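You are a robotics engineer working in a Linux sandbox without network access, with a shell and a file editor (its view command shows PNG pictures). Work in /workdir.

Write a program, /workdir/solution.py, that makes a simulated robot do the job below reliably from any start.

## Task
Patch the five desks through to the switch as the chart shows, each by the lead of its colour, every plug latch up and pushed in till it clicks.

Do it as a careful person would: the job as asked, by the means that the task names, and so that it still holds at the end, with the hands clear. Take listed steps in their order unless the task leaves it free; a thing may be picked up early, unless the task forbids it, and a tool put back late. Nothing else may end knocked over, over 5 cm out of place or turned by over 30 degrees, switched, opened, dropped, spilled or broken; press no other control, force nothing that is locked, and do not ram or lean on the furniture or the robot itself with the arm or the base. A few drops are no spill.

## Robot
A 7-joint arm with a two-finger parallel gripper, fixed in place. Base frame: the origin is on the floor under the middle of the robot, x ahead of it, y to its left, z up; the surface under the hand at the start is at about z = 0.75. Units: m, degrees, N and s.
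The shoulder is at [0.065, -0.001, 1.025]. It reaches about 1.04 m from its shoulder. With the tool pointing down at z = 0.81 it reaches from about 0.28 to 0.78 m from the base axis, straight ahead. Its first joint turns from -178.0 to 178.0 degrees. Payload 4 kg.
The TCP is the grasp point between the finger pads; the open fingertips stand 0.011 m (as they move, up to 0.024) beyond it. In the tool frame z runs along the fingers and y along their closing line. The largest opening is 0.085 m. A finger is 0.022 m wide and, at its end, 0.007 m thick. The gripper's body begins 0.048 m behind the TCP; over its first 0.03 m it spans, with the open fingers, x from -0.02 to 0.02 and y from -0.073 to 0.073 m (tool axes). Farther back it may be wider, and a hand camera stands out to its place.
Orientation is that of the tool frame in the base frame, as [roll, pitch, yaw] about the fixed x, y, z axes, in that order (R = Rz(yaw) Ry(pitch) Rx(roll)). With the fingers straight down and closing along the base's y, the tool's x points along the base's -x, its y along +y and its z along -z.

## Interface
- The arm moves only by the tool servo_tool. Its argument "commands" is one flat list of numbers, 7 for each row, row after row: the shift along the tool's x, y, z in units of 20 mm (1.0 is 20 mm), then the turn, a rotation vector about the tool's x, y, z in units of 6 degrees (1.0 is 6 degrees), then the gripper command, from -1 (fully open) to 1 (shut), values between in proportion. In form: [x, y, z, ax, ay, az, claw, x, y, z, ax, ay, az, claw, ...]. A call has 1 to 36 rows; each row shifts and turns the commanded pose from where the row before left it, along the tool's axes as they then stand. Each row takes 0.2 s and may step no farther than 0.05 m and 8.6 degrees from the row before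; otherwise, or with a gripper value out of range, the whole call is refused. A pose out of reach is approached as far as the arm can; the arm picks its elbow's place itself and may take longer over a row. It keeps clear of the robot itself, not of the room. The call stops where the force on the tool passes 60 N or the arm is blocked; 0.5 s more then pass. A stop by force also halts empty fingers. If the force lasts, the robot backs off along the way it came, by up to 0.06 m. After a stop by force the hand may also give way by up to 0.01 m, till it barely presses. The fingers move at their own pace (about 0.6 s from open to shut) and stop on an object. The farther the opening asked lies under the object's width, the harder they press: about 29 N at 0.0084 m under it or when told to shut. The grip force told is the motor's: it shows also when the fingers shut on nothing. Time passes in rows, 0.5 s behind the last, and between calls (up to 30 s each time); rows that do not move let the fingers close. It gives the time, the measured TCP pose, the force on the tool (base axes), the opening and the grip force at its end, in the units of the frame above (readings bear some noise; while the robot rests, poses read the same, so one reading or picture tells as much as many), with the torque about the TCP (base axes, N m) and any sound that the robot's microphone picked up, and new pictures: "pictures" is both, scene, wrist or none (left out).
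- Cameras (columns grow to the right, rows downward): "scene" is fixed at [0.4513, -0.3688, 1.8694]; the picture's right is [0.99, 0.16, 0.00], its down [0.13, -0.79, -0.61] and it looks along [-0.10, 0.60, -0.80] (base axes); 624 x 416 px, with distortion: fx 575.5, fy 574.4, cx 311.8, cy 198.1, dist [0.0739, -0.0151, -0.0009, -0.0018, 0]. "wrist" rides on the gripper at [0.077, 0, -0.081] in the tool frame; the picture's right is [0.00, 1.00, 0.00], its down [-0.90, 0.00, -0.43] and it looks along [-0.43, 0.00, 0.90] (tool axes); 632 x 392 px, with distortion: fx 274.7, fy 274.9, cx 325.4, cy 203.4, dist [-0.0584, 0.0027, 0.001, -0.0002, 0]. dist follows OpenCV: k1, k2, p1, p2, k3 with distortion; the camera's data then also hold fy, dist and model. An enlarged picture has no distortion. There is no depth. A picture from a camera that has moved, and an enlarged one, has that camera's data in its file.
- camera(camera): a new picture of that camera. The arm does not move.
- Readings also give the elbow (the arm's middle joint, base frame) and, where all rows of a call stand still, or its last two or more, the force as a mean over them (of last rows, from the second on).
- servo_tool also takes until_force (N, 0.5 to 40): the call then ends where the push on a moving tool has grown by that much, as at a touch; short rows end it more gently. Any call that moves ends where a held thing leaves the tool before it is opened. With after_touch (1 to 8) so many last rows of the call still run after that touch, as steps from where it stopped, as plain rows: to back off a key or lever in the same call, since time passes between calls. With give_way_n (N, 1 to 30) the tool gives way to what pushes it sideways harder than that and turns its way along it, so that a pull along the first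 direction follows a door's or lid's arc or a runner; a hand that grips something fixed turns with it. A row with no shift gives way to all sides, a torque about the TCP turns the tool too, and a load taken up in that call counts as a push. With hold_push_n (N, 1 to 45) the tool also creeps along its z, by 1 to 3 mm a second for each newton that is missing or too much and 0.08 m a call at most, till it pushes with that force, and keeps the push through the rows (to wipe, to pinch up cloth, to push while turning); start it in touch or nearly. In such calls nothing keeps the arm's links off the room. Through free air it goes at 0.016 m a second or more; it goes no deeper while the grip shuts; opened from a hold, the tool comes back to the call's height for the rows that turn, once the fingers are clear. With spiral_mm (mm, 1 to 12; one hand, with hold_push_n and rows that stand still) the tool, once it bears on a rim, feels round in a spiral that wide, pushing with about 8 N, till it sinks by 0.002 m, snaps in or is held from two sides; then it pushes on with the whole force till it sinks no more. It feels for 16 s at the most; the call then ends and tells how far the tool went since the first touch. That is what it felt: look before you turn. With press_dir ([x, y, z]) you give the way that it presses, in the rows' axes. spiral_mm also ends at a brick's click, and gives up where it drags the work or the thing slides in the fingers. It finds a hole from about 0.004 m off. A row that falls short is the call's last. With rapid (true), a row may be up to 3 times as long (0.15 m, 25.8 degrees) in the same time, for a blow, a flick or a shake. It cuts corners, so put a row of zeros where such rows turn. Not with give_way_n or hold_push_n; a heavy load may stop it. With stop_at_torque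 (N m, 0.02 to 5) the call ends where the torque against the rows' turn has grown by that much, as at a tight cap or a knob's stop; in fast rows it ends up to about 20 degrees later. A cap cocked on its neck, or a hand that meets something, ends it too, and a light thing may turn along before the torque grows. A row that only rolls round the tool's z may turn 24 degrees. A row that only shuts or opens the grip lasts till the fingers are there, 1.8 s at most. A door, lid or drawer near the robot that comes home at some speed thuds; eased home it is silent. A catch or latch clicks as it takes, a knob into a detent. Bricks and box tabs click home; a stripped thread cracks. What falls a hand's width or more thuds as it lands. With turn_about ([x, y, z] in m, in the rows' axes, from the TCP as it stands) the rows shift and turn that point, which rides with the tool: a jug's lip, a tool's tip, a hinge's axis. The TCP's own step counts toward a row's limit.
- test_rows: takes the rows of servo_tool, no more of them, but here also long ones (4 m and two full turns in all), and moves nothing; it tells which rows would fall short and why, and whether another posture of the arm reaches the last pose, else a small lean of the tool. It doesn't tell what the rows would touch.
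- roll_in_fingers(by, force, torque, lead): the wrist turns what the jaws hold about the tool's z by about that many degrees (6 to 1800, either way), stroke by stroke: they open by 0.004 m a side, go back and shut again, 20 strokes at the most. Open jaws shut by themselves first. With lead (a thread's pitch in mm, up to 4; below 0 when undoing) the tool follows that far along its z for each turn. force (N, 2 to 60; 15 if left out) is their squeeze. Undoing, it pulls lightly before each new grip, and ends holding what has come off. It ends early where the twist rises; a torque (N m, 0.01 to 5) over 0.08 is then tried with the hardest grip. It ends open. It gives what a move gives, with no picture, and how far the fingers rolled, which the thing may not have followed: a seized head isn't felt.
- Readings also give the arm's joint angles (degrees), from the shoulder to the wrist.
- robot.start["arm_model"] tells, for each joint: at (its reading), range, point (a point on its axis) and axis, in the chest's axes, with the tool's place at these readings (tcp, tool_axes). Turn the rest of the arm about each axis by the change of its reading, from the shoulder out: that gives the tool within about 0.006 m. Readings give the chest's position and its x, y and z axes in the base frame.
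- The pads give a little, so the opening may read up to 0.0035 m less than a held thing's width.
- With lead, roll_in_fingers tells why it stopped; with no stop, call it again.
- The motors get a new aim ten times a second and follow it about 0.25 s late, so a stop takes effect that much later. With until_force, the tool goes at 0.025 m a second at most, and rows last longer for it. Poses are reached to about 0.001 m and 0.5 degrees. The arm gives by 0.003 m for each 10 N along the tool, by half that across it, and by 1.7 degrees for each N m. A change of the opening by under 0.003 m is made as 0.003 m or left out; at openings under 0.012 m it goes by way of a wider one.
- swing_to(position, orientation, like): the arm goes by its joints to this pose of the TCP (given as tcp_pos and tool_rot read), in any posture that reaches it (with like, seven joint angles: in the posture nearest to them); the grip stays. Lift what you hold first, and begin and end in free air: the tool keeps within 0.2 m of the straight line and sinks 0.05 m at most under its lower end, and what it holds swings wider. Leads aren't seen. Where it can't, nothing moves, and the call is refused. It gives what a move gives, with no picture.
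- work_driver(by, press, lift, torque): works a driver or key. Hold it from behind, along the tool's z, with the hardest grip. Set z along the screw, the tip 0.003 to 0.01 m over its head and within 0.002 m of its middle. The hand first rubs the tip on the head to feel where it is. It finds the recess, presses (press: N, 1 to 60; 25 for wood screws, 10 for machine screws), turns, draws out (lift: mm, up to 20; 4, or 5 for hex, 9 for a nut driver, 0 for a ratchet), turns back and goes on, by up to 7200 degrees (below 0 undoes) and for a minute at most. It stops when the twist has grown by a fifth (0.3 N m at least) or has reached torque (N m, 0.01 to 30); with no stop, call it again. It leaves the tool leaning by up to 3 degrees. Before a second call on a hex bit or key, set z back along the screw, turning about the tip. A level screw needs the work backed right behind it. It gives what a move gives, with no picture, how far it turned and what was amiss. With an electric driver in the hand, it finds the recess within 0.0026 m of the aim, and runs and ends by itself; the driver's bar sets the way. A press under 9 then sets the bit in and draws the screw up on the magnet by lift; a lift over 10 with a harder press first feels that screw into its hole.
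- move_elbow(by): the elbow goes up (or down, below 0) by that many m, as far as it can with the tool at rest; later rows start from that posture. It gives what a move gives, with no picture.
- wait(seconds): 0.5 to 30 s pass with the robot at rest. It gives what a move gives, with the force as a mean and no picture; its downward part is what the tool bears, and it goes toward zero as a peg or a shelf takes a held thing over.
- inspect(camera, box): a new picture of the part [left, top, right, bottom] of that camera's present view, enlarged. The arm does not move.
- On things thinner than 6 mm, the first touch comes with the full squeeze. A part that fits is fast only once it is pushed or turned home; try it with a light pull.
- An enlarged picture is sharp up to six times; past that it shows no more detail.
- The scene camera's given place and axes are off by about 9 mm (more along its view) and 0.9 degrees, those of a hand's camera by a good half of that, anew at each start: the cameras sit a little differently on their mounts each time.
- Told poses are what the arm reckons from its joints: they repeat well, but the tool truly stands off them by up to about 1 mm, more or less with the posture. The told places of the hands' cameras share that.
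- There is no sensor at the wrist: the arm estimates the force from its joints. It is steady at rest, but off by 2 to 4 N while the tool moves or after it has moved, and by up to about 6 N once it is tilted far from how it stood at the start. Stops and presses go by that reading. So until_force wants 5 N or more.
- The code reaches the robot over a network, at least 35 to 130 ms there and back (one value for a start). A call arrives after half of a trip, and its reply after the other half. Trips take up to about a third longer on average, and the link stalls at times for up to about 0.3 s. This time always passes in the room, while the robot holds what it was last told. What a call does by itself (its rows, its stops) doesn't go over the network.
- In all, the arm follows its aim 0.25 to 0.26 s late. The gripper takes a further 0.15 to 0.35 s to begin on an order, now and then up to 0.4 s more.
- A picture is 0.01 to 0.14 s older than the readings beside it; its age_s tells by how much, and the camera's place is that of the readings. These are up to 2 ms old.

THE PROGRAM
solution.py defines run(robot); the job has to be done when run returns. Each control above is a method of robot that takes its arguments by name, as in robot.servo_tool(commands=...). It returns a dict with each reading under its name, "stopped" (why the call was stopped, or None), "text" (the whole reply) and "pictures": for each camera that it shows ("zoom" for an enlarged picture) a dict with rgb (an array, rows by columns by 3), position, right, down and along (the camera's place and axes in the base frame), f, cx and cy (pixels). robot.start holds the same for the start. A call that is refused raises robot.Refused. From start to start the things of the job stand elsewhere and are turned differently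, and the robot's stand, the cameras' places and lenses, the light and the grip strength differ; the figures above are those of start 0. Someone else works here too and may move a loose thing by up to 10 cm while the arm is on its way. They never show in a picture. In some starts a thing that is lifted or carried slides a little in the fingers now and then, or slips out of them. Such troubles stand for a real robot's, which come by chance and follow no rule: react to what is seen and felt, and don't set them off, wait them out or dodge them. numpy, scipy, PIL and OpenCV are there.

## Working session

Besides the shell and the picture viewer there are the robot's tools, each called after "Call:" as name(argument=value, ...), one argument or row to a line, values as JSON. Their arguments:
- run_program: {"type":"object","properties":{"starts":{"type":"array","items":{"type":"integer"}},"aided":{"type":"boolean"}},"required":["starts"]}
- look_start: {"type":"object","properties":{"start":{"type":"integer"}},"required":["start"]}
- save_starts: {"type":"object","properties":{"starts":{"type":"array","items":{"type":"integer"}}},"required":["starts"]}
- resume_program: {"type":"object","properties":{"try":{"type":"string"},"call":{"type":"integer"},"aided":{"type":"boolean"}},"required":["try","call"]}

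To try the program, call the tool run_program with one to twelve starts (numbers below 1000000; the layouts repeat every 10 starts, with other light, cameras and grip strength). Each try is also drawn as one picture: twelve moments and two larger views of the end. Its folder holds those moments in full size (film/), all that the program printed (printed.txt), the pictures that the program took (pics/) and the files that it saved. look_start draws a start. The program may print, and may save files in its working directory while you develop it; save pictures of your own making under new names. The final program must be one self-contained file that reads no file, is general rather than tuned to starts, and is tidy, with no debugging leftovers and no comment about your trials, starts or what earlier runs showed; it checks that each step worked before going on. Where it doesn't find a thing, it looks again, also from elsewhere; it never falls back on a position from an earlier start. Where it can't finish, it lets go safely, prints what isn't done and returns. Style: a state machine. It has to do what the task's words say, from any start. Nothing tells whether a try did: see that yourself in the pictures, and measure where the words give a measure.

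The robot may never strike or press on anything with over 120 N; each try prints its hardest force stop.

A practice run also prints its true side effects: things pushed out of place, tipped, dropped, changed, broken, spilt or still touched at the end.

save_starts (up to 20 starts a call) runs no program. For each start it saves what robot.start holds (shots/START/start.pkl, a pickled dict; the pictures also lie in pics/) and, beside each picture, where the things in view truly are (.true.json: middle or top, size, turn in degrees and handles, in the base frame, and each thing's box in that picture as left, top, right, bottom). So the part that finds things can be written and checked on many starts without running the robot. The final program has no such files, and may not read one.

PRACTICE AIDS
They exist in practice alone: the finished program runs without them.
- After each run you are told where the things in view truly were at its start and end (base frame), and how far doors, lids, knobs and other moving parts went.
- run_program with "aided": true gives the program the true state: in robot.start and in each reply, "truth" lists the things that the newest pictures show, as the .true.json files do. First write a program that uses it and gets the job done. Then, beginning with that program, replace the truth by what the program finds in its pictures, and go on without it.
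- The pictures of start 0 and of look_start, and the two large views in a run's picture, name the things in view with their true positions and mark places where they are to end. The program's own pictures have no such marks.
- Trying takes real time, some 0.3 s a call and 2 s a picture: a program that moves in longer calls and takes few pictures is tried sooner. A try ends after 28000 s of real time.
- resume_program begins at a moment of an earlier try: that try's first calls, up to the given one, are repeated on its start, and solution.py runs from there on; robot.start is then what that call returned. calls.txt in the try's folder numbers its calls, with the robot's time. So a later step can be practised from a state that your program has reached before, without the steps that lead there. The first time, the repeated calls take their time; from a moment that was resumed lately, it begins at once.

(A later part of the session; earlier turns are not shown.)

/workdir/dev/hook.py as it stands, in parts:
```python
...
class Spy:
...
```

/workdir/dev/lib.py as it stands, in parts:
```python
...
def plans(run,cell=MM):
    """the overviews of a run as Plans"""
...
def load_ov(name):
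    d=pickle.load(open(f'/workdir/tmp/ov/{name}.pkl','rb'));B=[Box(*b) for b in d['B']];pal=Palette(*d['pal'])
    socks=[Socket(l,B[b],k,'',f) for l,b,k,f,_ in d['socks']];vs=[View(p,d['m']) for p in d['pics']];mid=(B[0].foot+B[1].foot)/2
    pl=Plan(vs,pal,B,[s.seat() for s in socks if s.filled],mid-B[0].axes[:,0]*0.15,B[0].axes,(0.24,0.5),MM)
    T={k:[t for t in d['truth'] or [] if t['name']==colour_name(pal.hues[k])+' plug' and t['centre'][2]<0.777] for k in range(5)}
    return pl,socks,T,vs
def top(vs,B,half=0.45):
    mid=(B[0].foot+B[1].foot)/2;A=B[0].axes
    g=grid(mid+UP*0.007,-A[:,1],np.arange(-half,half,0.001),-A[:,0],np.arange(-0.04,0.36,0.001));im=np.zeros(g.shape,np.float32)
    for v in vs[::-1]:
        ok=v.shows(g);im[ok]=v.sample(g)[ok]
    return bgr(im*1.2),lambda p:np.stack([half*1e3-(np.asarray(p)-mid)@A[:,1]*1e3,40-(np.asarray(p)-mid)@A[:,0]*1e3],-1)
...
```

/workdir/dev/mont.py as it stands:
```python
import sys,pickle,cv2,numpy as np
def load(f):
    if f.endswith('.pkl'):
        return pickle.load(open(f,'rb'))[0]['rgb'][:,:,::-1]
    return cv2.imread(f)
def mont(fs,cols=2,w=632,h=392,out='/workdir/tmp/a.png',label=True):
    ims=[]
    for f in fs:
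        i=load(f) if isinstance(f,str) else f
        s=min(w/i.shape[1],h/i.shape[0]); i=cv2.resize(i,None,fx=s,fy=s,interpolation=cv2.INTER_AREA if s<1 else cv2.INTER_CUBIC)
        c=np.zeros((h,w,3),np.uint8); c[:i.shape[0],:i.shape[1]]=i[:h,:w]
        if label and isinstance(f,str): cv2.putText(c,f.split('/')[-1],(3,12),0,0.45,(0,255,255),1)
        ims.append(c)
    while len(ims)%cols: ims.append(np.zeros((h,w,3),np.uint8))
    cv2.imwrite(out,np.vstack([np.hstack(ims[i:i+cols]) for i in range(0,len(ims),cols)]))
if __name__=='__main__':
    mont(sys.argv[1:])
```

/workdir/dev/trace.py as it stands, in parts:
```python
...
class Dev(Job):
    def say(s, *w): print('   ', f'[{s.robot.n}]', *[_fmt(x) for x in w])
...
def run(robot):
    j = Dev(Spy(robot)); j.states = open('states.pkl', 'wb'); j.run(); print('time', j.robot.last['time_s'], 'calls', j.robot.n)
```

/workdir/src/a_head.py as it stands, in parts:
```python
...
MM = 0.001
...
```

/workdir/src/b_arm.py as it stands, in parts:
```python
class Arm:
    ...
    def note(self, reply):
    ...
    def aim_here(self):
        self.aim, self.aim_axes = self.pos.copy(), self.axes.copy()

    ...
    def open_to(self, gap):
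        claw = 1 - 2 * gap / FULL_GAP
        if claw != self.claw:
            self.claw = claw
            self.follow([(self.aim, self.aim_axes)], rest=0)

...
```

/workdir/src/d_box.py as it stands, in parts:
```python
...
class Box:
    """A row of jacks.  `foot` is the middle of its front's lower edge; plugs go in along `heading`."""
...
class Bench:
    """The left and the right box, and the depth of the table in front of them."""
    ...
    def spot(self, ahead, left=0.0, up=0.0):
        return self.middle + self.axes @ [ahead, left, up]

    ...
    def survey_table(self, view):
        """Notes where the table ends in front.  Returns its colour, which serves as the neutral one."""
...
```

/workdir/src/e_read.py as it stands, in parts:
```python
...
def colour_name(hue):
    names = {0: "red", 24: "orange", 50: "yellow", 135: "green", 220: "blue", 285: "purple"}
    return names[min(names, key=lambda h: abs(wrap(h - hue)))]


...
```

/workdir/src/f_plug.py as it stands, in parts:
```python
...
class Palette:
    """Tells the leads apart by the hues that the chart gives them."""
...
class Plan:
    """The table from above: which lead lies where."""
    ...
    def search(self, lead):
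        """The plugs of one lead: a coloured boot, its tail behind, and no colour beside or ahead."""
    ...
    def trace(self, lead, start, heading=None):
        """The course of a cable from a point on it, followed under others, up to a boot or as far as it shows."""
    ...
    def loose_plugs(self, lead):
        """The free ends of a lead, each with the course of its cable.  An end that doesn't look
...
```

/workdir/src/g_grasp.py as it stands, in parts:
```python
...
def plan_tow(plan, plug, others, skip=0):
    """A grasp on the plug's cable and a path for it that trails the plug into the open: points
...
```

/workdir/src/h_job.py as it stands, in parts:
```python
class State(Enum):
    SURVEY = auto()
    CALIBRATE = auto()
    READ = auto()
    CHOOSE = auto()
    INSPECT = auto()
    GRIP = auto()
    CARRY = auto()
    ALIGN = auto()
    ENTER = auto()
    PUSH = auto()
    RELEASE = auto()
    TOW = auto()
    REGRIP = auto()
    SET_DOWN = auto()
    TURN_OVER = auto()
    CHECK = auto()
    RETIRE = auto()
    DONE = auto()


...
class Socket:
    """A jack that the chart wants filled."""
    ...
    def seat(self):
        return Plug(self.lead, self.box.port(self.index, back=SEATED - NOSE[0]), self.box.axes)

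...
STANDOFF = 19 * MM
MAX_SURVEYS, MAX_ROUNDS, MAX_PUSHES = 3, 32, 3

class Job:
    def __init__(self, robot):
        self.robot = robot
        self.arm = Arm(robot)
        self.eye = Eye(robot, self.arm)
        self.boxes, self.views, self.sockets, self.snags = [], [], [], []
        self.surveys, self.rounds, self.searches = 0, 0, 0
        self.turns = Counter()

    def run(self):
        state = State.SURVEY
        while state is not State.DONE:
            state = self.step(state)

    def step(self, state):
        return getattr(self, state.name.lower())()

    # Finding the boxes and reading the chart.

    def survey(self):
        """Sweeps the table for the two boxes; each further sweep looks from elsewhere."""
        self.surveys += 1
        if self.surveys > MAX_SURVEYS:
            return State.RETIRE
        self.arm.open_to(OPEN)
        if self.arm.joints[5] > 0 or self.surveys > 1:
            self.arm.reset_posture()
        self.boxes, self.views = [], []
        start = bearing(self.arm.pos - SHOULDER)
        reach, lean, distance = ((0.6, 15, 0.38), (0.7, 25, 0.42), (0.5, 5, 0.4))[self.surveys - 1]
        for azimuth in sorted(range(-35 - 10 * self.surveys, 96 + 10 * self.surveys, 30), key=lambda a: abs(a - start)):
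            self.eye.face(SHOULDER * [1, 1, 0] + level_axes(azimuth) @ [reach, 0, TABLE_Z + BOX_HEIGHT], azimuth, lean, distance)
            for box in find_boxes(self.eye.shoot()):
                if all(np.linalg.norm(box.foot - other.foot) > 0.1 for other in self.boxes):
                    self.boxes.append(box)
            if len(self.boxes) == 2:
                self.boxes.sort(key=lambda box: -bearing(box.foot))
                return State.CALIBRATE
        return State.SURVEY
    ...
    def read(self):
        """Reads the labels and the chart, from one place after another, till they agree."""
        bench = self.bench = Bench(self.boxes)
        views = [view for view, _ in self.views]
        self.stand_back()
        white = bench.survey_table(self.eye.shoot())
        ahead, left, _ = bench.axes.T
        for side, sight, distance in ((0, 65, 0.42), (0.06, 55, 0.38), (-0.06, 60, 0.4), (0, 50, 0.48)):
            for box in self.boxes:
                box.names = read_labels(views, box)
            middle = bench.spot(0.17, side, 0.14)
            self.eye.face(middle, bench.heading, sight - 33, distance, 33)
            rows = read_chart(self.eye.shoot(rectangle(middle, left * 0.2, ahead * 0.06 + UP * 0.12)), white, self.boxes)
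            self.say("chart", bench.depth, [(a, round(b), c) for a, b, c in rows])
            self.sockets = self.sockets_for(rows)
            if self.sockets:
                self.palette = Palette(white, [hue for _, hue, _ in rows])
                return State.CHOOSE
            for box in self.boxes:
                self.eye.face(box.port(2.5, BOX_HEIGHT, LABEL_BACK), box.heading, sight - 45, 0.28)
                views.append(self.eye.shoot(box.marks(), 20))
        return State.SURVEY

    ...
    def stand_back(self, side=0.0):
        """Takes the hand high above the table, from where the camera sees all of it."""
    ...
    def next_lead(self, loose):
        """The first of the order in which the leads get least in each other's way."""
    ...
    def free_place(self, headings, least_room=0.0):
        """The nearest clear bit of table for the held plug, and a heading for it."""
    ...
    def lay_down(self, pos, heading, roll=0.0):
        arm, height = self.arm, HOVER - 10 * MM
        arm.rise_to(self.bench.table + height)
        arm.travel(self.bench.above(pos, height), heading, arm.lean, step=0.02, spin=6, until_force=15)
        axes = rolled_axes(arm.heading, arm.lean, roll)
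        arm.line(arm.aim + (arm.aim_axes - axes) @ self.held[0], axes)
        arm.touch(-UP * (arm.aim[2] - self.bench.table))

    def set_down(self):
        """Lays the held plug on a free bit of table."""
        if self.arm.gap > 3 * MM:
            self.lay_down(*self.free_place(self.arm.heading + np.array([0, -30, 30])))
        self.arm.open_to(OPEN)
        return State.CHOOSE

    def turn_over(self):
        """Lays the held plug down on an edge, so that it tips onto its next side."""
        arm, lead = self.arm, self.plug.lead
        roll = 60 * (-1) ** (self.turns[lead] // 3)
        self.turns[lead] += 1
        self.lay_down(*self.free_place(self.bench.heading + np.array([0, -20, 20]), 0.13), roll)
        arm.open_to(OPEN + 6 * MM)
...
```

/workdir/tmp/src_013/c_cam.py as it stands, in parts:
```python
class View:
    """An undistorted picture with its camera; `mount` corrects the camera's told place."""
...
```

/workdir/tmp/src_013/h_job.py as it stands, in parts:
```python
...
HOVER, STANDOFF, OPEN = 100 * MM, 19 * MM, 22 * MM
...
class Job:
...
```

```bash
cd /workdir && for f in hook trace lib brief ev mk ov ov2 calls; do echo "#### $f"; cat dev/$f.py; done; ls; ls tmp/ov | head -5; ls tmp/ov | wc -l; nproc
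```

```text
#### hook


# ---------------------------------------------------------------- development only
import pickle, time
class Spy:
    def __init__(s, robot):
        s._r = robot; s.start = robot.start; s.Refused = robot.Refused; s.n = 0; s.truth = robot.start.get('truth'); s.last = robot.start; s.tag=''; s.part = 0; s.log = open('log00.pkl', 'wb')
    def __getattr__(s, name):
        def call(**k):
            rep = getattr(s._r, name)(**k); s.n += 1
            if 'tcp_pos' in rep: s.last = rep
            if rep.get('pictures') and 'truth' in rep: s.truth = rep['truth']
            if s.log.tell() > 25e6: s.part += 1; s.log = open(f'log{s.part:02d}.pkl', 'wb')
            pickle.dump((s.n, name, k, s.tag, {a: b for a, b in rep.items() if a != 'text'}), s.log); s.log.flush()
            if rep['stopped'] and 'as much as was asked' not in rep['stopped']: print(f'   [{s.n}] STOP', rep['stopped'][:110])
            if rep.get('heard') and rep['heard'] != 'snap': print(f'   [{s.n}] heard', rep['heard'], rep.get('contact_force'))
            return rep
        return call
#### trace
np.set_printoptions(precision=4, suppress=True, linewidth=200)
def _fmt(x):
    if isinstance(x, Plug):
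        r = Rotation.from_matrix(x.axes).as_euler('ZYX', degrees=True)
        return f'P{x.lead}({x.pos[0]:.4f},{x.pos[1]:.4f},{x.pos[2]:.4f} y{r[0]:.1f} p{r[1]:.1f} r{r[2]:.1f} s{x.score:.2f})'
    if isinstance(x, Grasp): return f'G(gap{x.gap*1e3:.0f} roll{np.degrees(np.arcsin(x.axes[2,1])):.0f} run{x.run_up*1e3:.0f})'
    if isinstance(x, tuple): return ' '.join(_fmt(y) for y in x)
    if isinstance(x, np.ndarray): return str(np.round(x, 1 if np.abs(x).max() > 0.9 else 4))
    if isinstance(x, (float, np.floating)): return f'{x:.4f}'
    return str(x).replace('\n', '')
class Dev(Job):
    def say(s, *w): print('   ', f'[{s.robot.n}]', *[_fmt(x) for x in w])
    def step(s, state):
        s.robot.tag = state.name
        pickle.dump((s.robot.n, state.name, {k: (dict(v.__dict__) if isinstance(v, Plug) else v) for k, v in s.__dict__.items() if k in ('plug', 'held', 'jack')},
                     [(k.lead, s.boxes.index(k.box), k.index, k.filled, k is getattr(s, 'socket', None)) for k in s.sockets]), s.states); s.states.flush()
        new = Job.step(s, state)
        if state is State.CHOOSE and new not in (State.CHECK, State.CHOOSE): print(f'[{s.robot.n}] t={s.robot.last["time_s"]:.0f}', new.name, s.socket.name, _fmt(s.plug))
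        if state is State.READ and new is State.CHOOSE:
            pickle.dump((s.eye.mount, [(b.foot, b.heading) for b in s.boxes], s.palette.white, s.palette.hues), open('cal.pkl', 'wb'))
        if state in (State.INSPECT, State.ALIGN) and s.robot.truth:
            ref = s.plug if state is State.INSPECT else s.in_hand()
            c = [t for t in s.robot.truth if 'plug' in t['name'] and t['name'].split()[0] == colour_name(s.palette.hues[ref.lead])]
            if c:
                t = min(c, key=lambda t: np.linalg.norm(t['centre'] - ref.pos))
                print('        truth-est', np.round((t['centre'] - ref.at(3.9e-3)) @ ref.axes * 1e3, 1), 'yaw', round(wrap(t['yaw'] + 90 - ref.heading), 1), 'tilt', t['tilt'], 'q', np.round(s.arm.joints).astype(int))
        if new.value != state.value + 1 and state not in (State.CHOOSE, State.TOW) and not (state is State.RELEASE and s.socket.filled): print(f'    [{s.robot.n}] {state.name} -> {new.name}')
        return new
def run(robot):
    j = Dev(Spy(robot)); j.states = open('states.pkl', 'wb'); j.run(); print('time', j.robot.last['time_s'], 'calls', j.robot.n)
#### lib
import glob,pickle,sys,time,json
sys.path.insert(0,'/workdir/dev')
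from mont import mont
for f in sorted(glob.glob('/workdir/src/*.py')): exec(compile(open(f).read(),f,'exec'))
def log(run):
    out=[]
    for name in sorted(glob.glob(f'/workdir/runs/{run}/log*.pkl')):
        f=open(name,'rb')
        while True:
            try: out.append(pickle.load(f))
            except Exception: break
    return out
def pics(run):
    L=log(run);out=[];last=None
    for n,name,k,tag,rep in L:
        if 'tcp_pos' in rep:last=rep
        for c,p in (rep.get('pictures') or {}).items(): out.append(dict(n=n,tag=tag,pic=p,rep=last,truth=rep.get('truth')))
    return out
def cal(run):
    d=pickle.load(open(f'/workdir/runs/{run}/cal.pkl','rb'));return d[0],[Box(*x) for x in d[1]]
def bgr(a): return np.clip(a,0,255).astype(np.uint8)[:,:,::-1].copy()
COL=[(0,200,230),(200,80,20),(30,30,200),(60,160,40),(0,120,255)]
def draw_plan(pl,plugs=()):
    im=np.full(pl.leads.shape+(3,),200,np.uint8);im[pl.leads==HIDDEN]=60
    for k in range(5):im[pl.leads==k]=COL[k]
    for p in plugs:
        q=pl.cells([p.at(x,y) for x,y in((-BOOT[0],-BOOT[1]),(BOOT[0],-BOOT[1]),(NOSE[0],0),(BOOT[0],BOOT[1]),(-BOOT[0],BOOT[1]))])
        cv2.polylines(im,[q.round().astype(np.int32)],True,(0,0,0))
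    im=np.ascontiguousarray(im.transpose(1,0,2)[::-1,::-1])
    return im
def draw_plug(im,v,p,col=(0,255,255)):
    for s in BOOT_SHAPES+[block(np.zeros(3),np.eye(3),[BOOT[0],-NOSE[1],NOSE[2]],NOSE)]:
        h=cv2.convexHull(v.project(p.pos+s@p.axes.T).astype(np.float32))
        cv2.polylines(im,[(h*16).astype(np.int32)],True,col,1,cv2.LINE_AA,4)
    return im
def cal(run):
    d=pickle.load(open(f'/workdir/runs/{run}/cal.pkl','rb'));return d[0],[Box(*x) for x in d[1]],(Palette(d[2],d[3]) if len(d)>2 else None)
def tagged(im,t):
    im=im.copy();cv2.putText(im,str(t),(4,22),0,0.8,(0,0,0),4);cv2.putText(im,str(t),(4,22),0,0.8,(0,255,255),2);return im
def states(run):
    out=[];f=open(f'/workdir/runs/{run}/states.pkl','rb')
    while True:
        try: out.append(pickle.load(f))
        except Exception: return out
def rot(rep): return Rotation.from_euler('xyz',rep['tool_rot'],degrees=True).as_matrix()
np.set_printoptions(precision=2,suppress=True,linewidth=200)
def plans(run,cell=MM):
    """the overviews of a run as Plans"""
    P=pics(run);m,B,pal=cal(run);S=states(run);out=[];mid=(B[0].foot+B[1].foot)/2
    for i,p in enumerate(P):
        if p['tag'] in('CHOOSE','RETIRE','CHECK') and p['pic']['f']<300:
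            st=[s for s in S if s[0]<p['n']][-1]
            socks=[Socket(l,B[b],k,'',f) for l,b,k,f,_ in st[3]]
            vs=[View(q['pic'],m) for q in P[i-2:i+1]]
            yield p,socks,Plan(vs,pal,B,[s.seat() for s in socks if s.filled],mid-B[0].axes[:,0]*0.15,B[0].axes,(0.24,0.46),cell)
def load_ov(name):
    d=pickle.load(open(f'/workdir/tmp/ov/{name}.pkl','rb'));B=[Box(*b) for b in d['B']];pal=Palette(*d['pal'])
    socks=[Socket(l,B[b],k,'',f) for l,b,k,f,_ in d['socks']];vs=[View(p,d['m']) for p in d['pics']];mid=(B[0].foot+B[1].foot)/2
    pl=Plan(vs,pal,B,[s.seat() for s in socks if s.filled],mid-B[0].axes[:,0]*0.15,B[0].axes,(0.24,0.5),MM)
    T={k:[t for t in d['truth'] or [] if t['name']==colour_name(pal.hues[k])+' plug' and t['centre'][2]<0.777] for k in range(5)}
    return pl,socks,T,vs
def top(vs,B,half=0.45):
    mid=(B[0].foot+B[1].foot)/2;A=B[0].axes
    g=grid(mid+UP*0.007,-A[:,1],np.arange(-half,half,0.001),-A[:,0],np.arange(-0.04,0.36,0.001));im=np.zeros(g.shape,np.float32)
    for v in vs[::-1]:
        ok=v.shows(g);im[ok]=v.sample(g)[ok]
    return bgr(im*1.2),lambda p:np.stack([half*1e3-(np.asarray(p)-mid)@A[:,1]*1e3,40-(np.asarray(p)-mid)@A[:,0]*1e3],-1)
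def mark(im,px,p,col=(255,0,255)):
    cv2.polylines(im,[px([p.at(x,y) for x,y in((-BOOT[0],-BOOT[1]),(BOOT[0],-BOOT[1]),(NOSE[0],0),(BOOT[0],BOOT[1]),(-BOOT[0],BOOT[1]))]).round().astype(np.int32)],True,col)
    if p.cable is not None and len(p.cable): cv2.polylines(im,[px(p.cable).round().astype(np.int32)],False,(255,255,255))
#### brief
import sys,re
for r in sys.argv[1:]:
    print('=====',r); line=''
    for l in open(f'/workdir/runs/{r}/printed.txt'):
        l=l.rstrip(); m=re.match(r'\[(\d+)\] t=(\d+) (\w+) (\w+) lead in (\w+) P\d\((.*?),(.*?),.*? y(\S+) .* s(\S+)\)',l)
        if m:
            if line: print(line)
            line=f'{m[1]} {m[3][:3]} {m[4][:3]}>{m[5]} ({float(m[6]):.3f},{float(m[7]):.3f}) {float(m[8]):.0f} s{m[9]}';continue
        s=re.sub(r'^\s*\[\d+\] ','',l).strip()
        if s.startswith('near'):
            m=re.search(r's(\S+)\) notch (\S+) covered (\w+) (.*)',s); line+=f' |n{m[1]} k{float(m[2])*1e3:.1f}{" cov" if m[3]=="True" else ""} {m[4].replace("gap","").replace("roll","r").replace("run","u")}'
        elif s.startswith('truth-est'):
            m=re.match(r'truth-est \[(.*?)\] yaw (\S+) tilt (\S+)',s); v=[float(x) for x in m[1].split()]
            if max(map(abs,v))>1.7 or abs(float(m[2]))>2: line+=f' ERR{v} y{m[2]} t{m[3]}'
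        elif s.startswith('touched'):
            w=s.split(); line+=f' h{float(w[1])*1e3:.0f}'+(f' g{float(w[3])*1e3:.1f}' if len(w)>3 else '')
        elif s.startswith('shut'): line+=f' g{float(s.split()[1])*1e3:.1f}'
        elif s.startswith('carried'):
            v=[float(x) for x in re.search(r'\[(.*?)\]',s)[1].split()]
            if max(map(abs,v))>4.5: line+=f' F{v}'
        elif s.startswith('align'):
            m=re.search(r' p(\S+) r\S+ s(\S+)\) \[(.*?)\] (\w+) (\[.*?\]|\w+) (\S+)',s); v=[round(float(x),1) for x in m[3].split()]
            line+=f' |a{m[2]} p{m[1]} x{v[0]} z{v[2]} k{float(m[6])*1e3:.1f}'+(' NONOSE' if m[4]=='False' else '')+(' NOJACK' if m[5]=='False' else '')
        elif s.startswith('met'): line+=f' m{float(s.split()[1])*1e3:.0f}'
        elif s.startswith('pressed'): line+=f' P{s.split()[1]}'+('!' if 'snap' in s else '')
        elif s.startswith('home'): pass
        elif s.startswith('seat'):
            m=re.search(r's(\S+)\) \[\s*(\S+)',s); line+=f' S{float(m[2]):.1f}'+(f'(s{m[1]})' if float(m[1])<0.7 else '')
        elif s.startswith('tow'): line+=' tow'+(' None' if 'None' in s else re.sub(r'\s+',' ',s[3:]).replace(' 0.7748',''))
        elif s.startswith('chart') or s.startswith('File') or s.startswith('~') or s.startswith('^'): pass
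        elif '->' in s: line+=' >'+s.split('-> ')[1][:6]
        else: line+=' ['+s[:90]+']'
    print(line)
#### ev
exec(open('/workdir/dev/lib.py').read())
import os
from multiprocessing import Pool
def one(name):
    pl,socks,T,vs=load_ov(name);bad=[];n=0;ims=[]
    for k in {s.lead for s in socks if not s.filled}:
        L=pl.loose_plugs(k);errs=[]
        for p in L:
            n+=1
            if not T[k]: continue
            t=min(T[k],key=lambda t:np.linalg.norm(t['centre']-p.pos));d=np.linalg.norm((t['centre']-p.at(0.0039))[:2])
            y=min(abs(wrap(t['yaw']+90-p.heading)),abs(wrap(t['yaw']-90-p.heading)) if 'start11' in name else 999)
            if d>(0.01 if p.score else 0.025) or y>(20 if p.score else 45): errs.append(f'{k}:s{p.score:.2f} d{d*1e3:.0f} y{y:.0f}')
        if len(L)<len(T[k]): errs.append(f'{k}:missing')
        if errs:
            im,px=top(vs,pl.boxes)
            for p in L: mark(im,px,p)
            ims.append(tagged(im,name[2:].replace('start','')+' '+str(k)));bad+=errs
    return name,n,bad,ims
names=sorted(os.path.basename(f)[:-4] for pat in sys.argv[2:] for f in glob.glob(f'/workdir/tmp/ov/{pat}.pkl'))
R=Pool(2).map(one,names);ims=[i for r in R for i in r[3]]
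for r in R:
    if r[2]: print(r[0],r[2])
print(len(R),sum(r[1] for r in R),sum(len(r[2]) for r in R))
a=int(sys.argv[1]);pickle.dump(ims,open('/workdir/tmp/ev.pkl','wb'))
if ims: mont(ims[a:a+12],3,640,285)
#### mk
# caches the overviews of runs (views, seated, truth) in tmp/ov/
exec(open('/workdir/dev/lib.py').read())
import os
os.makedirs('/workdir/tmp/ov',exist_ok=True)
for run in sys.argv[1:]:
    P=pics(run);m,B,pal=cal(run);S=states(run)
    for i,p in enumerate(P):
        if p['tag']=='CHOOSE' and p['pic']['f']<300:
            st=[s for s in S if s[0]<p['n']][-1]
            j=i
            while P[j-1]['tag']=='CHOOSE' and P[j-1]['pic']['f']>=300 and P[j-1]['n']>st[0]: j-=1
            pickle.dump(dict(pics=[q['pic'] for q in P[j:i+1]],m=m,B=[(b.foot,b.heading) for b in B],pal=(pal.white,pal.hues),socks=st[3],truth=p['truth']),open(f'/workdir/tmp/ov/{run}_{p["n"]:03d}.pkl','wb'))
#### ov
# montage of the overviews of a run (table plane rectified), or of given call numbers
exec(open('/workdir/dev/lib.py').read())
run=sys.argv[1];P=pics(run);m,B,pal=cal(run)
if len(sys.argv)>2 and sys.argv[2][0].isdigit():
    ns=[int(a) for a in sys.argv[2:]];sel=[p for p in P if p['n'] in ns];mont([tagged(bgr(p['pic']['rgb']),p['n']) for p in sel],min(3,len(sel)) if len(sel)!=4 else 2,*( (632,392) if len(sel) in(1,2,4) else (500,310)))
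elif len(sys.argv)>2:
    sel=[p for p in P if p['tag']==sys.argv[2]];mont([tagged(bgr(p['pic']['rgb']),p['n']) for p in sel][:16],4,400,248)
else:
    sel=[p for p in P if p['tag'] in('CHOOSE','RETIRE','CHECK') and p['pic']['f']<300]
    mid=(B[0].foot+B[1].foot)/2;A=B[0].axes
    g=grid(mid+UP*0.007,-A[:,1],np.arange(-0.4,0.4,0.001),-A[:,0],np.arange(-0.04,0.36,0.001))
    mont([tagged(bgr(View(p['pic'],m).sample(g)*1.2),p['n']) for p in sel][:18],3,560,280)
#### ov2
# rows = runs, columns = the overview after each finished lead (or the last ones)
exec(open('/workdir/dev/lib.py').read())
ims=[]
for run in sys.argv[1:]:
    P=pics(run);m,B,pal=cal(run);S=states(run)
    sel=[p for p in P if p['tag'] in('CHOOSE','RETIRE','CHECK') and p['pic']['f']<300]
    cnt=[sum(k[3] for k in [s for s in S if s[0]<p['n']][-1][3]) for p in sel]
    mid=(B[0].foot+B[1].foot)/2;A=B[0].axes
    g=grid(mid+UP*0.007,-A[:,1],np.arange(-0.42,0.42,0.001),-A[:,0],np.arange(-0.04,0.36,0.001))
    for c in (1,2,4,6):
        p=sel[cnt.index(c)] if c in cnt else sel[-1]
        ims.append(tagged(bgr(View(p['pic'],m).sample(g)*1.2),f"{run[9:]}:{p['n']}"))
mont(ims,4,480,229)
#### calls
exec(open('/workdir/dev/lib.py').read())
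L=log(sys.argv[1]);a,b=int(sys.argv[2]),int(sys.argv[3]);m,B,pal=cal(sys.argv[1]);A=B[0].axes;mid=(B[0].foot+B[1].foot)/2
for n,name,k,tag,r in L:
    if a<=n<=b and 'tcp_pos' in r:
        print(n,tag,name,len(k.get('commands',[]))//7,{x:(np.round(y,2).tolist()) for x,y in k.items() if x!='commands'},'t',r['time_s'],np.round((r['tcp_pos']-mid)@A*1e3,1),r['tool_rot'],'F',np.round(r['contact_force']@A,1),'T',r['torque'],'gap',r['finger_gap'],r['grip_force'],'q',r['joint angles'],r.get('heard') or '',(r['stopped'] or '')[:60])
build.sh
dev
pics
runs
shots
solution.py
src
start0
tmp
012_start0_028.pkl
012_start0_093.pkl
012_start0_122.pkl
012_start0_147.pkl
012_start0_177.pkl
187
2
```

```bash
cd /workdir && python3 - <<'P'
import re
# hook: prints to notes.txt
s=open('dev/hook.py').read()
s=s.replace("import pickle, time\n","import pickle, time\n_notes = None\ndef note(*w):\n    global _notes\n    if _notes is None: _notes = open('notes.txt', 'w')\n    print(*w, file=_notes, flush=True)\n")
s=s.replace("print(f'   [{s.n}] STOP'","note(f'   [{s.n}] STOP'").replace("print(f'   [{s.n}] heard'","note(f'   [{s.n}] heard'")
s=s.replace("            return rep\n","            if any(a.startswith('out of reach') for a in rep): note(f'   [{s.n}] SHORT', [str(b)[:90] for a, b in rep.items() if a.startswith('out of reach')])\n            return rep\n")
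open('dev/hook.py','w').write(s)
s=open('dev/trace.py').read()
s=s.replace("def say(s, *w): print(","def say(s, *w): note(").replace(": print(f'[{s.robot.n}] t=",": note(f'[{s.robot.n}] t=").replace("print('        truth-est'","note('        truth-est'").replace(": print(f'    [{s.robot.n}] {state.name}",": note(f'    [{s.robot.n}] {state.name}")
s=s.replace("pickle.dump((s.eye.mount, [(b.foot, b.heading) for b in s.boxes], s.palette.white, s.palette.hues), open","pickle.dump((s.eye.mount, [(b.foot, b.heading) for b in s.boxes], s.palette.white, s.palette.hues, s.bench.depth), open")
s=s.replace("j.run(); print('time', j.robot.last['time_s'], 'calls', j.robot.n)","j.run(); note('time', j.robot.last['time_s'], 'calls', j.robot.n, 'rounds', j.rounds)")
open('dev/trace.py','w').write(s)
s=open('dev/lib.py').read()
a=s.index('def plans(');b=s.index('def top(')
s=s[:a]+'''def load_ov(name):
    d=pickle.load(open(f'/workdir/tmp/ov/{name}.pkl','rb'));B=[Box(*b) for b in d['B']];pal=Palette(*d['pal'])
    socks=[Socket(l,B[b],k,'',f) for l,b,k,f,_ in d['socks']];vs=[View(p,d['m']) for p in d['pics']]
    bench=Bench(B);bench.survey_table(vs[-1])
    side=round(((vs[-1].pos-bench.middle)@bench.axes)[1]/0.15)*0.15
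    pl=Plan(vs,pal,bench,[s.seat() for s in socks if s.filled],bench.spot(-0.15,side),bench.axes,(0.24,0.55),MM)
    T={k:[t for t in d['truth'] or [] if t['name']==colour_name(pal.hues[k])+' plug' and t['centre'][2]<0.777] for k in range(5)}
    return pl,socks,T,vs
'''+s[b:]
open('dev/lib.py','w').write(s)
s=open('dev/ev.py').read().replace('pl.boxes','pl.bench.boxes');open('dev/ev.py','w').write(s)
s=open('dev/brief.py').read()
s=s.replace('printed.txt','notes.txt')
s=s.replace("elif s.startswith('home'): pass","elif s.startswith('home') or s.startswith('order') or s.startswith('calibrated'): pass\n        elif s.startswith('spiral'): line+=f' sp{float(s.split()[1])*1e3:.0f}'")
s=s.replace("""m=re.search(r's(\\S+)\\) \\[\\s*(\\S+)',s); line+=f' S{float(m[2]):.1f}'""","""m=re.search(r's(\\S+)\\) \\[\\s*(\\S+)',s); line+=f' S{float(m[2]):.1f}k{float(s.split()[-1])*1e3:.1f}'""")
open('dev/brief.py','w').write(s)
P
cat > dev/t1.py <<'E'
exec(open('/workdir/dev/lib.py').read())
import os
names=sorted(os.path.basename(f)[:-4] for f in glob.glob('/workdir/tmp/ov/013*.pkl'))
seen=set()
for name in names:
    r=name.rsplit('_',1)[0]
    if r in seen: continue
    seen.add(r)
    t0=time.process_time();pl,socks,T,vs=load_ov(name);t1=time.process_time()
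    loose={k:pl.loose_plugs(k) for k in range(5)};t2=time.process_time()
    j=Job.__new__(Job);j.plan=pl;j.bench=pl.bench;j.sockets=socks;j.snags=[];out=[];j.say=lambda *w:out.append(w)
    j.next_lead({k:v for k,v in loose.items() if v});t3=time.process_time()
    print(name,'depth',round(pl.bench.depth,3),out[0][1:],f'{t1-t0:.1f} {t2-t1:.1f} {t3-t2:.1f}')
E
python3 dev/t1.py; python3 dev/ev.py 0 '013*' | tail -12
```

```text
013_start11_026 depth 0.318 ((2, 0, 4, 3, 1), {(1, 0): np.int64(12), (2, 3): np.int64(11), (3, 2): np.int64(10), (3, 4): np.int64(11)}) 0.3 1.9 0.0
013_start16_027 depth 0.318 ((0, 1, 2, 4, 3), {}) 0.2 1.9 0.0
013_start19_024 depth 0.318 ((2, 3, 4, 0, 1), {}) 0.2 2.0 0.0
013_start1_026 depth 0.318 ((0, 4, 3, 1, 2), {(1, 0): np.int64(12), (2, 3): np.int64(11), (2, 4): np.int64(11), (3, 2): np.int64(10), (3, 4): np.int64(11)}) 0.2 2.2 0.0
013_start21_024 depth 0.318 ((0, 4, 1, 2, 3), {(1, 0): np.int64(12), (2, 3): np.int64(11), (2, 4): np.int64(11), (3, 2): np.int64(12), (3, 4): np.int64(11)}) 0.3 2.2 0.0
013_start26_029 depth 0.318 ((0, 3, 1, 2, 4), {(4, 3): np.int64(10)}) 0.2 2.0 0.0
013_start29_028 depth 0.318 ((2, 4, 0, 1, 3), {}) 0.3 1.9 0.0
013_start31_028 depth 0.318 ((0, 4, 3, 1, 2), {(1, 0): np.int64(12), (2, 3): np.int64(11), (2, 4): np.int64(11), (3, 2): np.int64(10), (3, 4): np.int64(11)}) 0.2 1.9 0.0
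013_start36_029 depth 0.318 ((0, 3, 1, 2, 4), {(4, 3): np.int64(10)}) 0.2 1.9 0.0
013_start39_028 depth 0.318 ((2, 4, 0, 1, 3), {}) 0.3 2.0 0.0
013_start6_025 depth 0.434 ((0, 2, 4, 3, 1), {}) 0.3 2.4 0.0
013_start9_024 depth 0.318 ((2, 3, 4, 0, 1), {}) 0.3 2.0 0.0
013_start11_127 ['3:s0.00 d54 y36']
013_start11_163 ['3:s0.00 d30 y29']
013_start11_196 ['3:s0.00 d24 y85']
013_start11_211 ['3:s0.00 d24 y81']
013_start11_225 ['3:s0.00 d24 y82']
013_start11_239 ['3:s0.00 d22 y77']
013_start11_243 ['3:s0.00 d24 y81']
013_start29_249 ['1:missing']
013_start6_025 ['1:s0.00 d192 y1', '1:s0.00 d278 y170', '3:s0.00 d271 y161', '4:s0.00 d266 y172']
013_start6_038 ['0:s0.00 d135 y2', '2:missing', '3:missing', '4:s0.00 d138 y180']
013_start6_050 ['1:s0.00 d100 y2', '3:missing', '4:missing']
109 835 20
```

```bash
cd /workdir && cat > dev/t2.py <<'E'
exec(open('/workdir/dev/lib.py').read())
import types
for name in ['013_start9_024','013_start16_027','013_start11_196']:
    pl,socks,T,vs=load_ov(name)
    loose={k:pl.loose_plugs(k) for k in range(5)};allp=[p for v in loose.values() for p in v]
    im,px=top(vs,pl.bench.boxes)
    for p in allp:
        t0=time.process_time();o=[q for q in allp if q is not p];tw=plan_tow(pl,p,o);t1=time.process_time()
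        print(name,p.lead,round(p.score,2),f'{t1-t0:.1f}',tw and len(tw[1]))
    j=Job.__new__(Job);j.plan=pl;j.bench=pl.bench;j.plug=p;j.others=o;j.arm=types.SimpleNamespace(aim=pl.bench.spot(-0.05,0.1))
    t0=time.process_time();r=j.free_place(pl.bench.heading+np.array([0,-20,20]),0.13);print('free',time.process_time()-t0,(r[0]-pl.bench.middle)@pl.bench.axes)
E
python3 dev/t2.py
```

```text
013_start9_024 0 0.95 0.7 28
013_start9_024 0 0.95 0.0 6
013_start9_024 1 0.92 0.0 6
013_start9_024 1 0.89 0.2 16
013_start9_024 2 0.94 0.2 16
013_start9_024 2 0.81 0.2 22
013_start9_024 3 0.93 0.0 8
013_start9_024 3 0.9 1.1 12
013_start9_024 4 0.94 0.4 8
013_start9_024 4 0.91 0.1 8
free 0.6254705129999998 [-0.25  0.17  0.01]
013_start16_027 0 0.94 0.0 6
013_start16_027 0 0.92 1.1 30
013_start16_027 1 0.93 0.1 8
013_start16_027 1 0.91 0.2 8
013_start16_027 2 0.96 0.6 8
013_start16_027 2 0.94 0.6 8
013_start16_027 3 0.95 0.2 24
013_start16_027 3 0.91 0.1 20
013_start16_027 4 0.97 1.2 14
013_start16_027 4 0.96 0.1 6
free 0.5870113430000004 [-0.13 -0.01  0.01]
013_start11_196 1 0.92 0.1 6
013_start11_196 1 0.92 0.1 8
013_start11_196 3 0.0 0.2 30
013_start11_196 4 0.93 0.8 16
013_start11_196 4 0.9 0.5 4
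free 0.6678663319999991 [-0.19  0.04  0.01]
```

```bash
cd /workdir && head -8 dev/x1.py && python3 - <<'P'
s=open('src/h_job.py').read()
s=s.replace("""MAX_SURVEYS, MAX_ROUNDS, MAX_PUSHES = 3, 32, 3""","""MAX_SURVEYS, MAX_ROUNDS, MAX_PUSHES, MAX_FAULTS = 3, 40, 3, 8""")
s=s.replace("""        self.surveys, self.rounds, self.searches = 0, 0, 0
""","""        self.surveys, self.rounds, self.searches, self.faults = 0, 0, 0, 0
        self.plug = None
""")
s=s.replace("""            state = self.step(state)

    def step(self, state):
        return getattr(self, state.name.lower())()
""","""            try:
                state = self.step(state)
            except Exception as trouble:
                state = self.recover(state, trouble)
        if not self.sockets:
            print("Not done: the boxes or the chart could not be made out.")
        for socket in self.sockets:
            if not socket.filled:
                print("Not done:", socket.name)

    def step(self, state):
        return getattr(self, state.name.lower())()

    def recover(self, state, trouble):
        \"\"\"After a refused call or a picture that made no sense: lets go safely and starts afresh.\"\"\"
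        print(f"{state.name} was given up: {trouble!r}")
        self.faults += 1
        self.arm.aim_here()
        if state is State.RETIRE:
            return State.DONE
        if self.plug:
            self.snags.append(self.plug)
        if state in (State.CARRY, State.ALIGN, State.TURN_OVER):
            return State.SET_DOWN
        return State.LET_GO
""")
s=s.replace("""    SET_DOWN = auto()
""","""    SET_DOWN = auto()
    LET_GO = auto()
""")
s=s.replace("""            self.lay_down(*self.free_place(self.arm.heading + np.array([0, -30, 30])))
        self.arm.open_to(OPEN)
        return State.CHOOSE
""","""            self.lay_down(*self.free_place(self.arm.heading + np.array([0, -30, 30])))
        return State.LET_GO

    def let_go(self):
        if self.faults <= MAX_FAULTS + 1:
            self.arm.open_to(OPEN)
        if self.faults > MAX_FAULTS:
            return State.RETIRE
        return State.CHOOSE if self.sockets else State.SURVEY
""")
s=s.replace("""            self.stand_back()
        else:
            print("Not done: the boxes or the chart could not be made out.")
        for socket in self.sockets:
            if not socket.filled:
                print("Not done:", socket.name)
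        return State.DONE
""","""            self.stand_back()
        return State.DONE
""")
open('src/h_job.py','w').write(s)
s=open('dev/trace.py').read()
s=s.replace("    def step(s, state):","    def recover(s, state, trouble):\n        import traceback; note('    EXC', traceback.format_exc().strip().split('\\n')[-1]); open('exc.txt', 'a').write(traceback.format_exc())\n        return Job.recover(s, state, trouble)\n    def step(s, state):")
open('dev/trace.py','w').write(s)
P
cat > dev/x2.py <<'E'
import os, re
START = int(re.search(r'start(\d+)', os.getcwd())[1]) if re.search(r'start(\d+)', os.getcwd()) else 0
class X2(Dev):
    flips = 0
    def grip(s):
        new = Dev.grip(s)
        if START >= 1000 and new is State.CARRY and s.flips < 2 and sum(k.filled for k in s.sockets) == (0, 3)[s.flips]:
            s.flips += 1
            return State.TURN_OVER
        return new
def run(robot):
    j = X2(Spy(robot)); j.states = open('states.pkl', 'wb'); j.run(); note('time', j.robot.last['time_s'], 'calls', j.robot.n, 'rounds', j.rounds)
E
./build.sh dev/hook.py dev/trace.py dev/x2.py; df -h /workdir | tail -1; du -sh runs
```

```text
import os,re
START=int(re.search(r'start(\d+)',os.getcwd())[1]) if re.search(r'start(\d+)',os.getcwd()) else 0
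class X(Dev):
    def scene(s):
        v=View(s.robot.start['pictures']['scene'],np.zeros(6))
        px=v.project([s.spot(a,l,u) for a in(0.05,-0.36) for l in(-0.42,0.42) for u in(0,0.15)])
        lo,hi=np.clip(px.min(0),0,[623,415]),np.clip(px.max(0),0,[623,415])
        s.robot.inspect(camera='scene',box=[int(v) for v in(*lo,*hi)])
/dev/vda        252G  3.3G   78G   5% /
1.5G	runs
```

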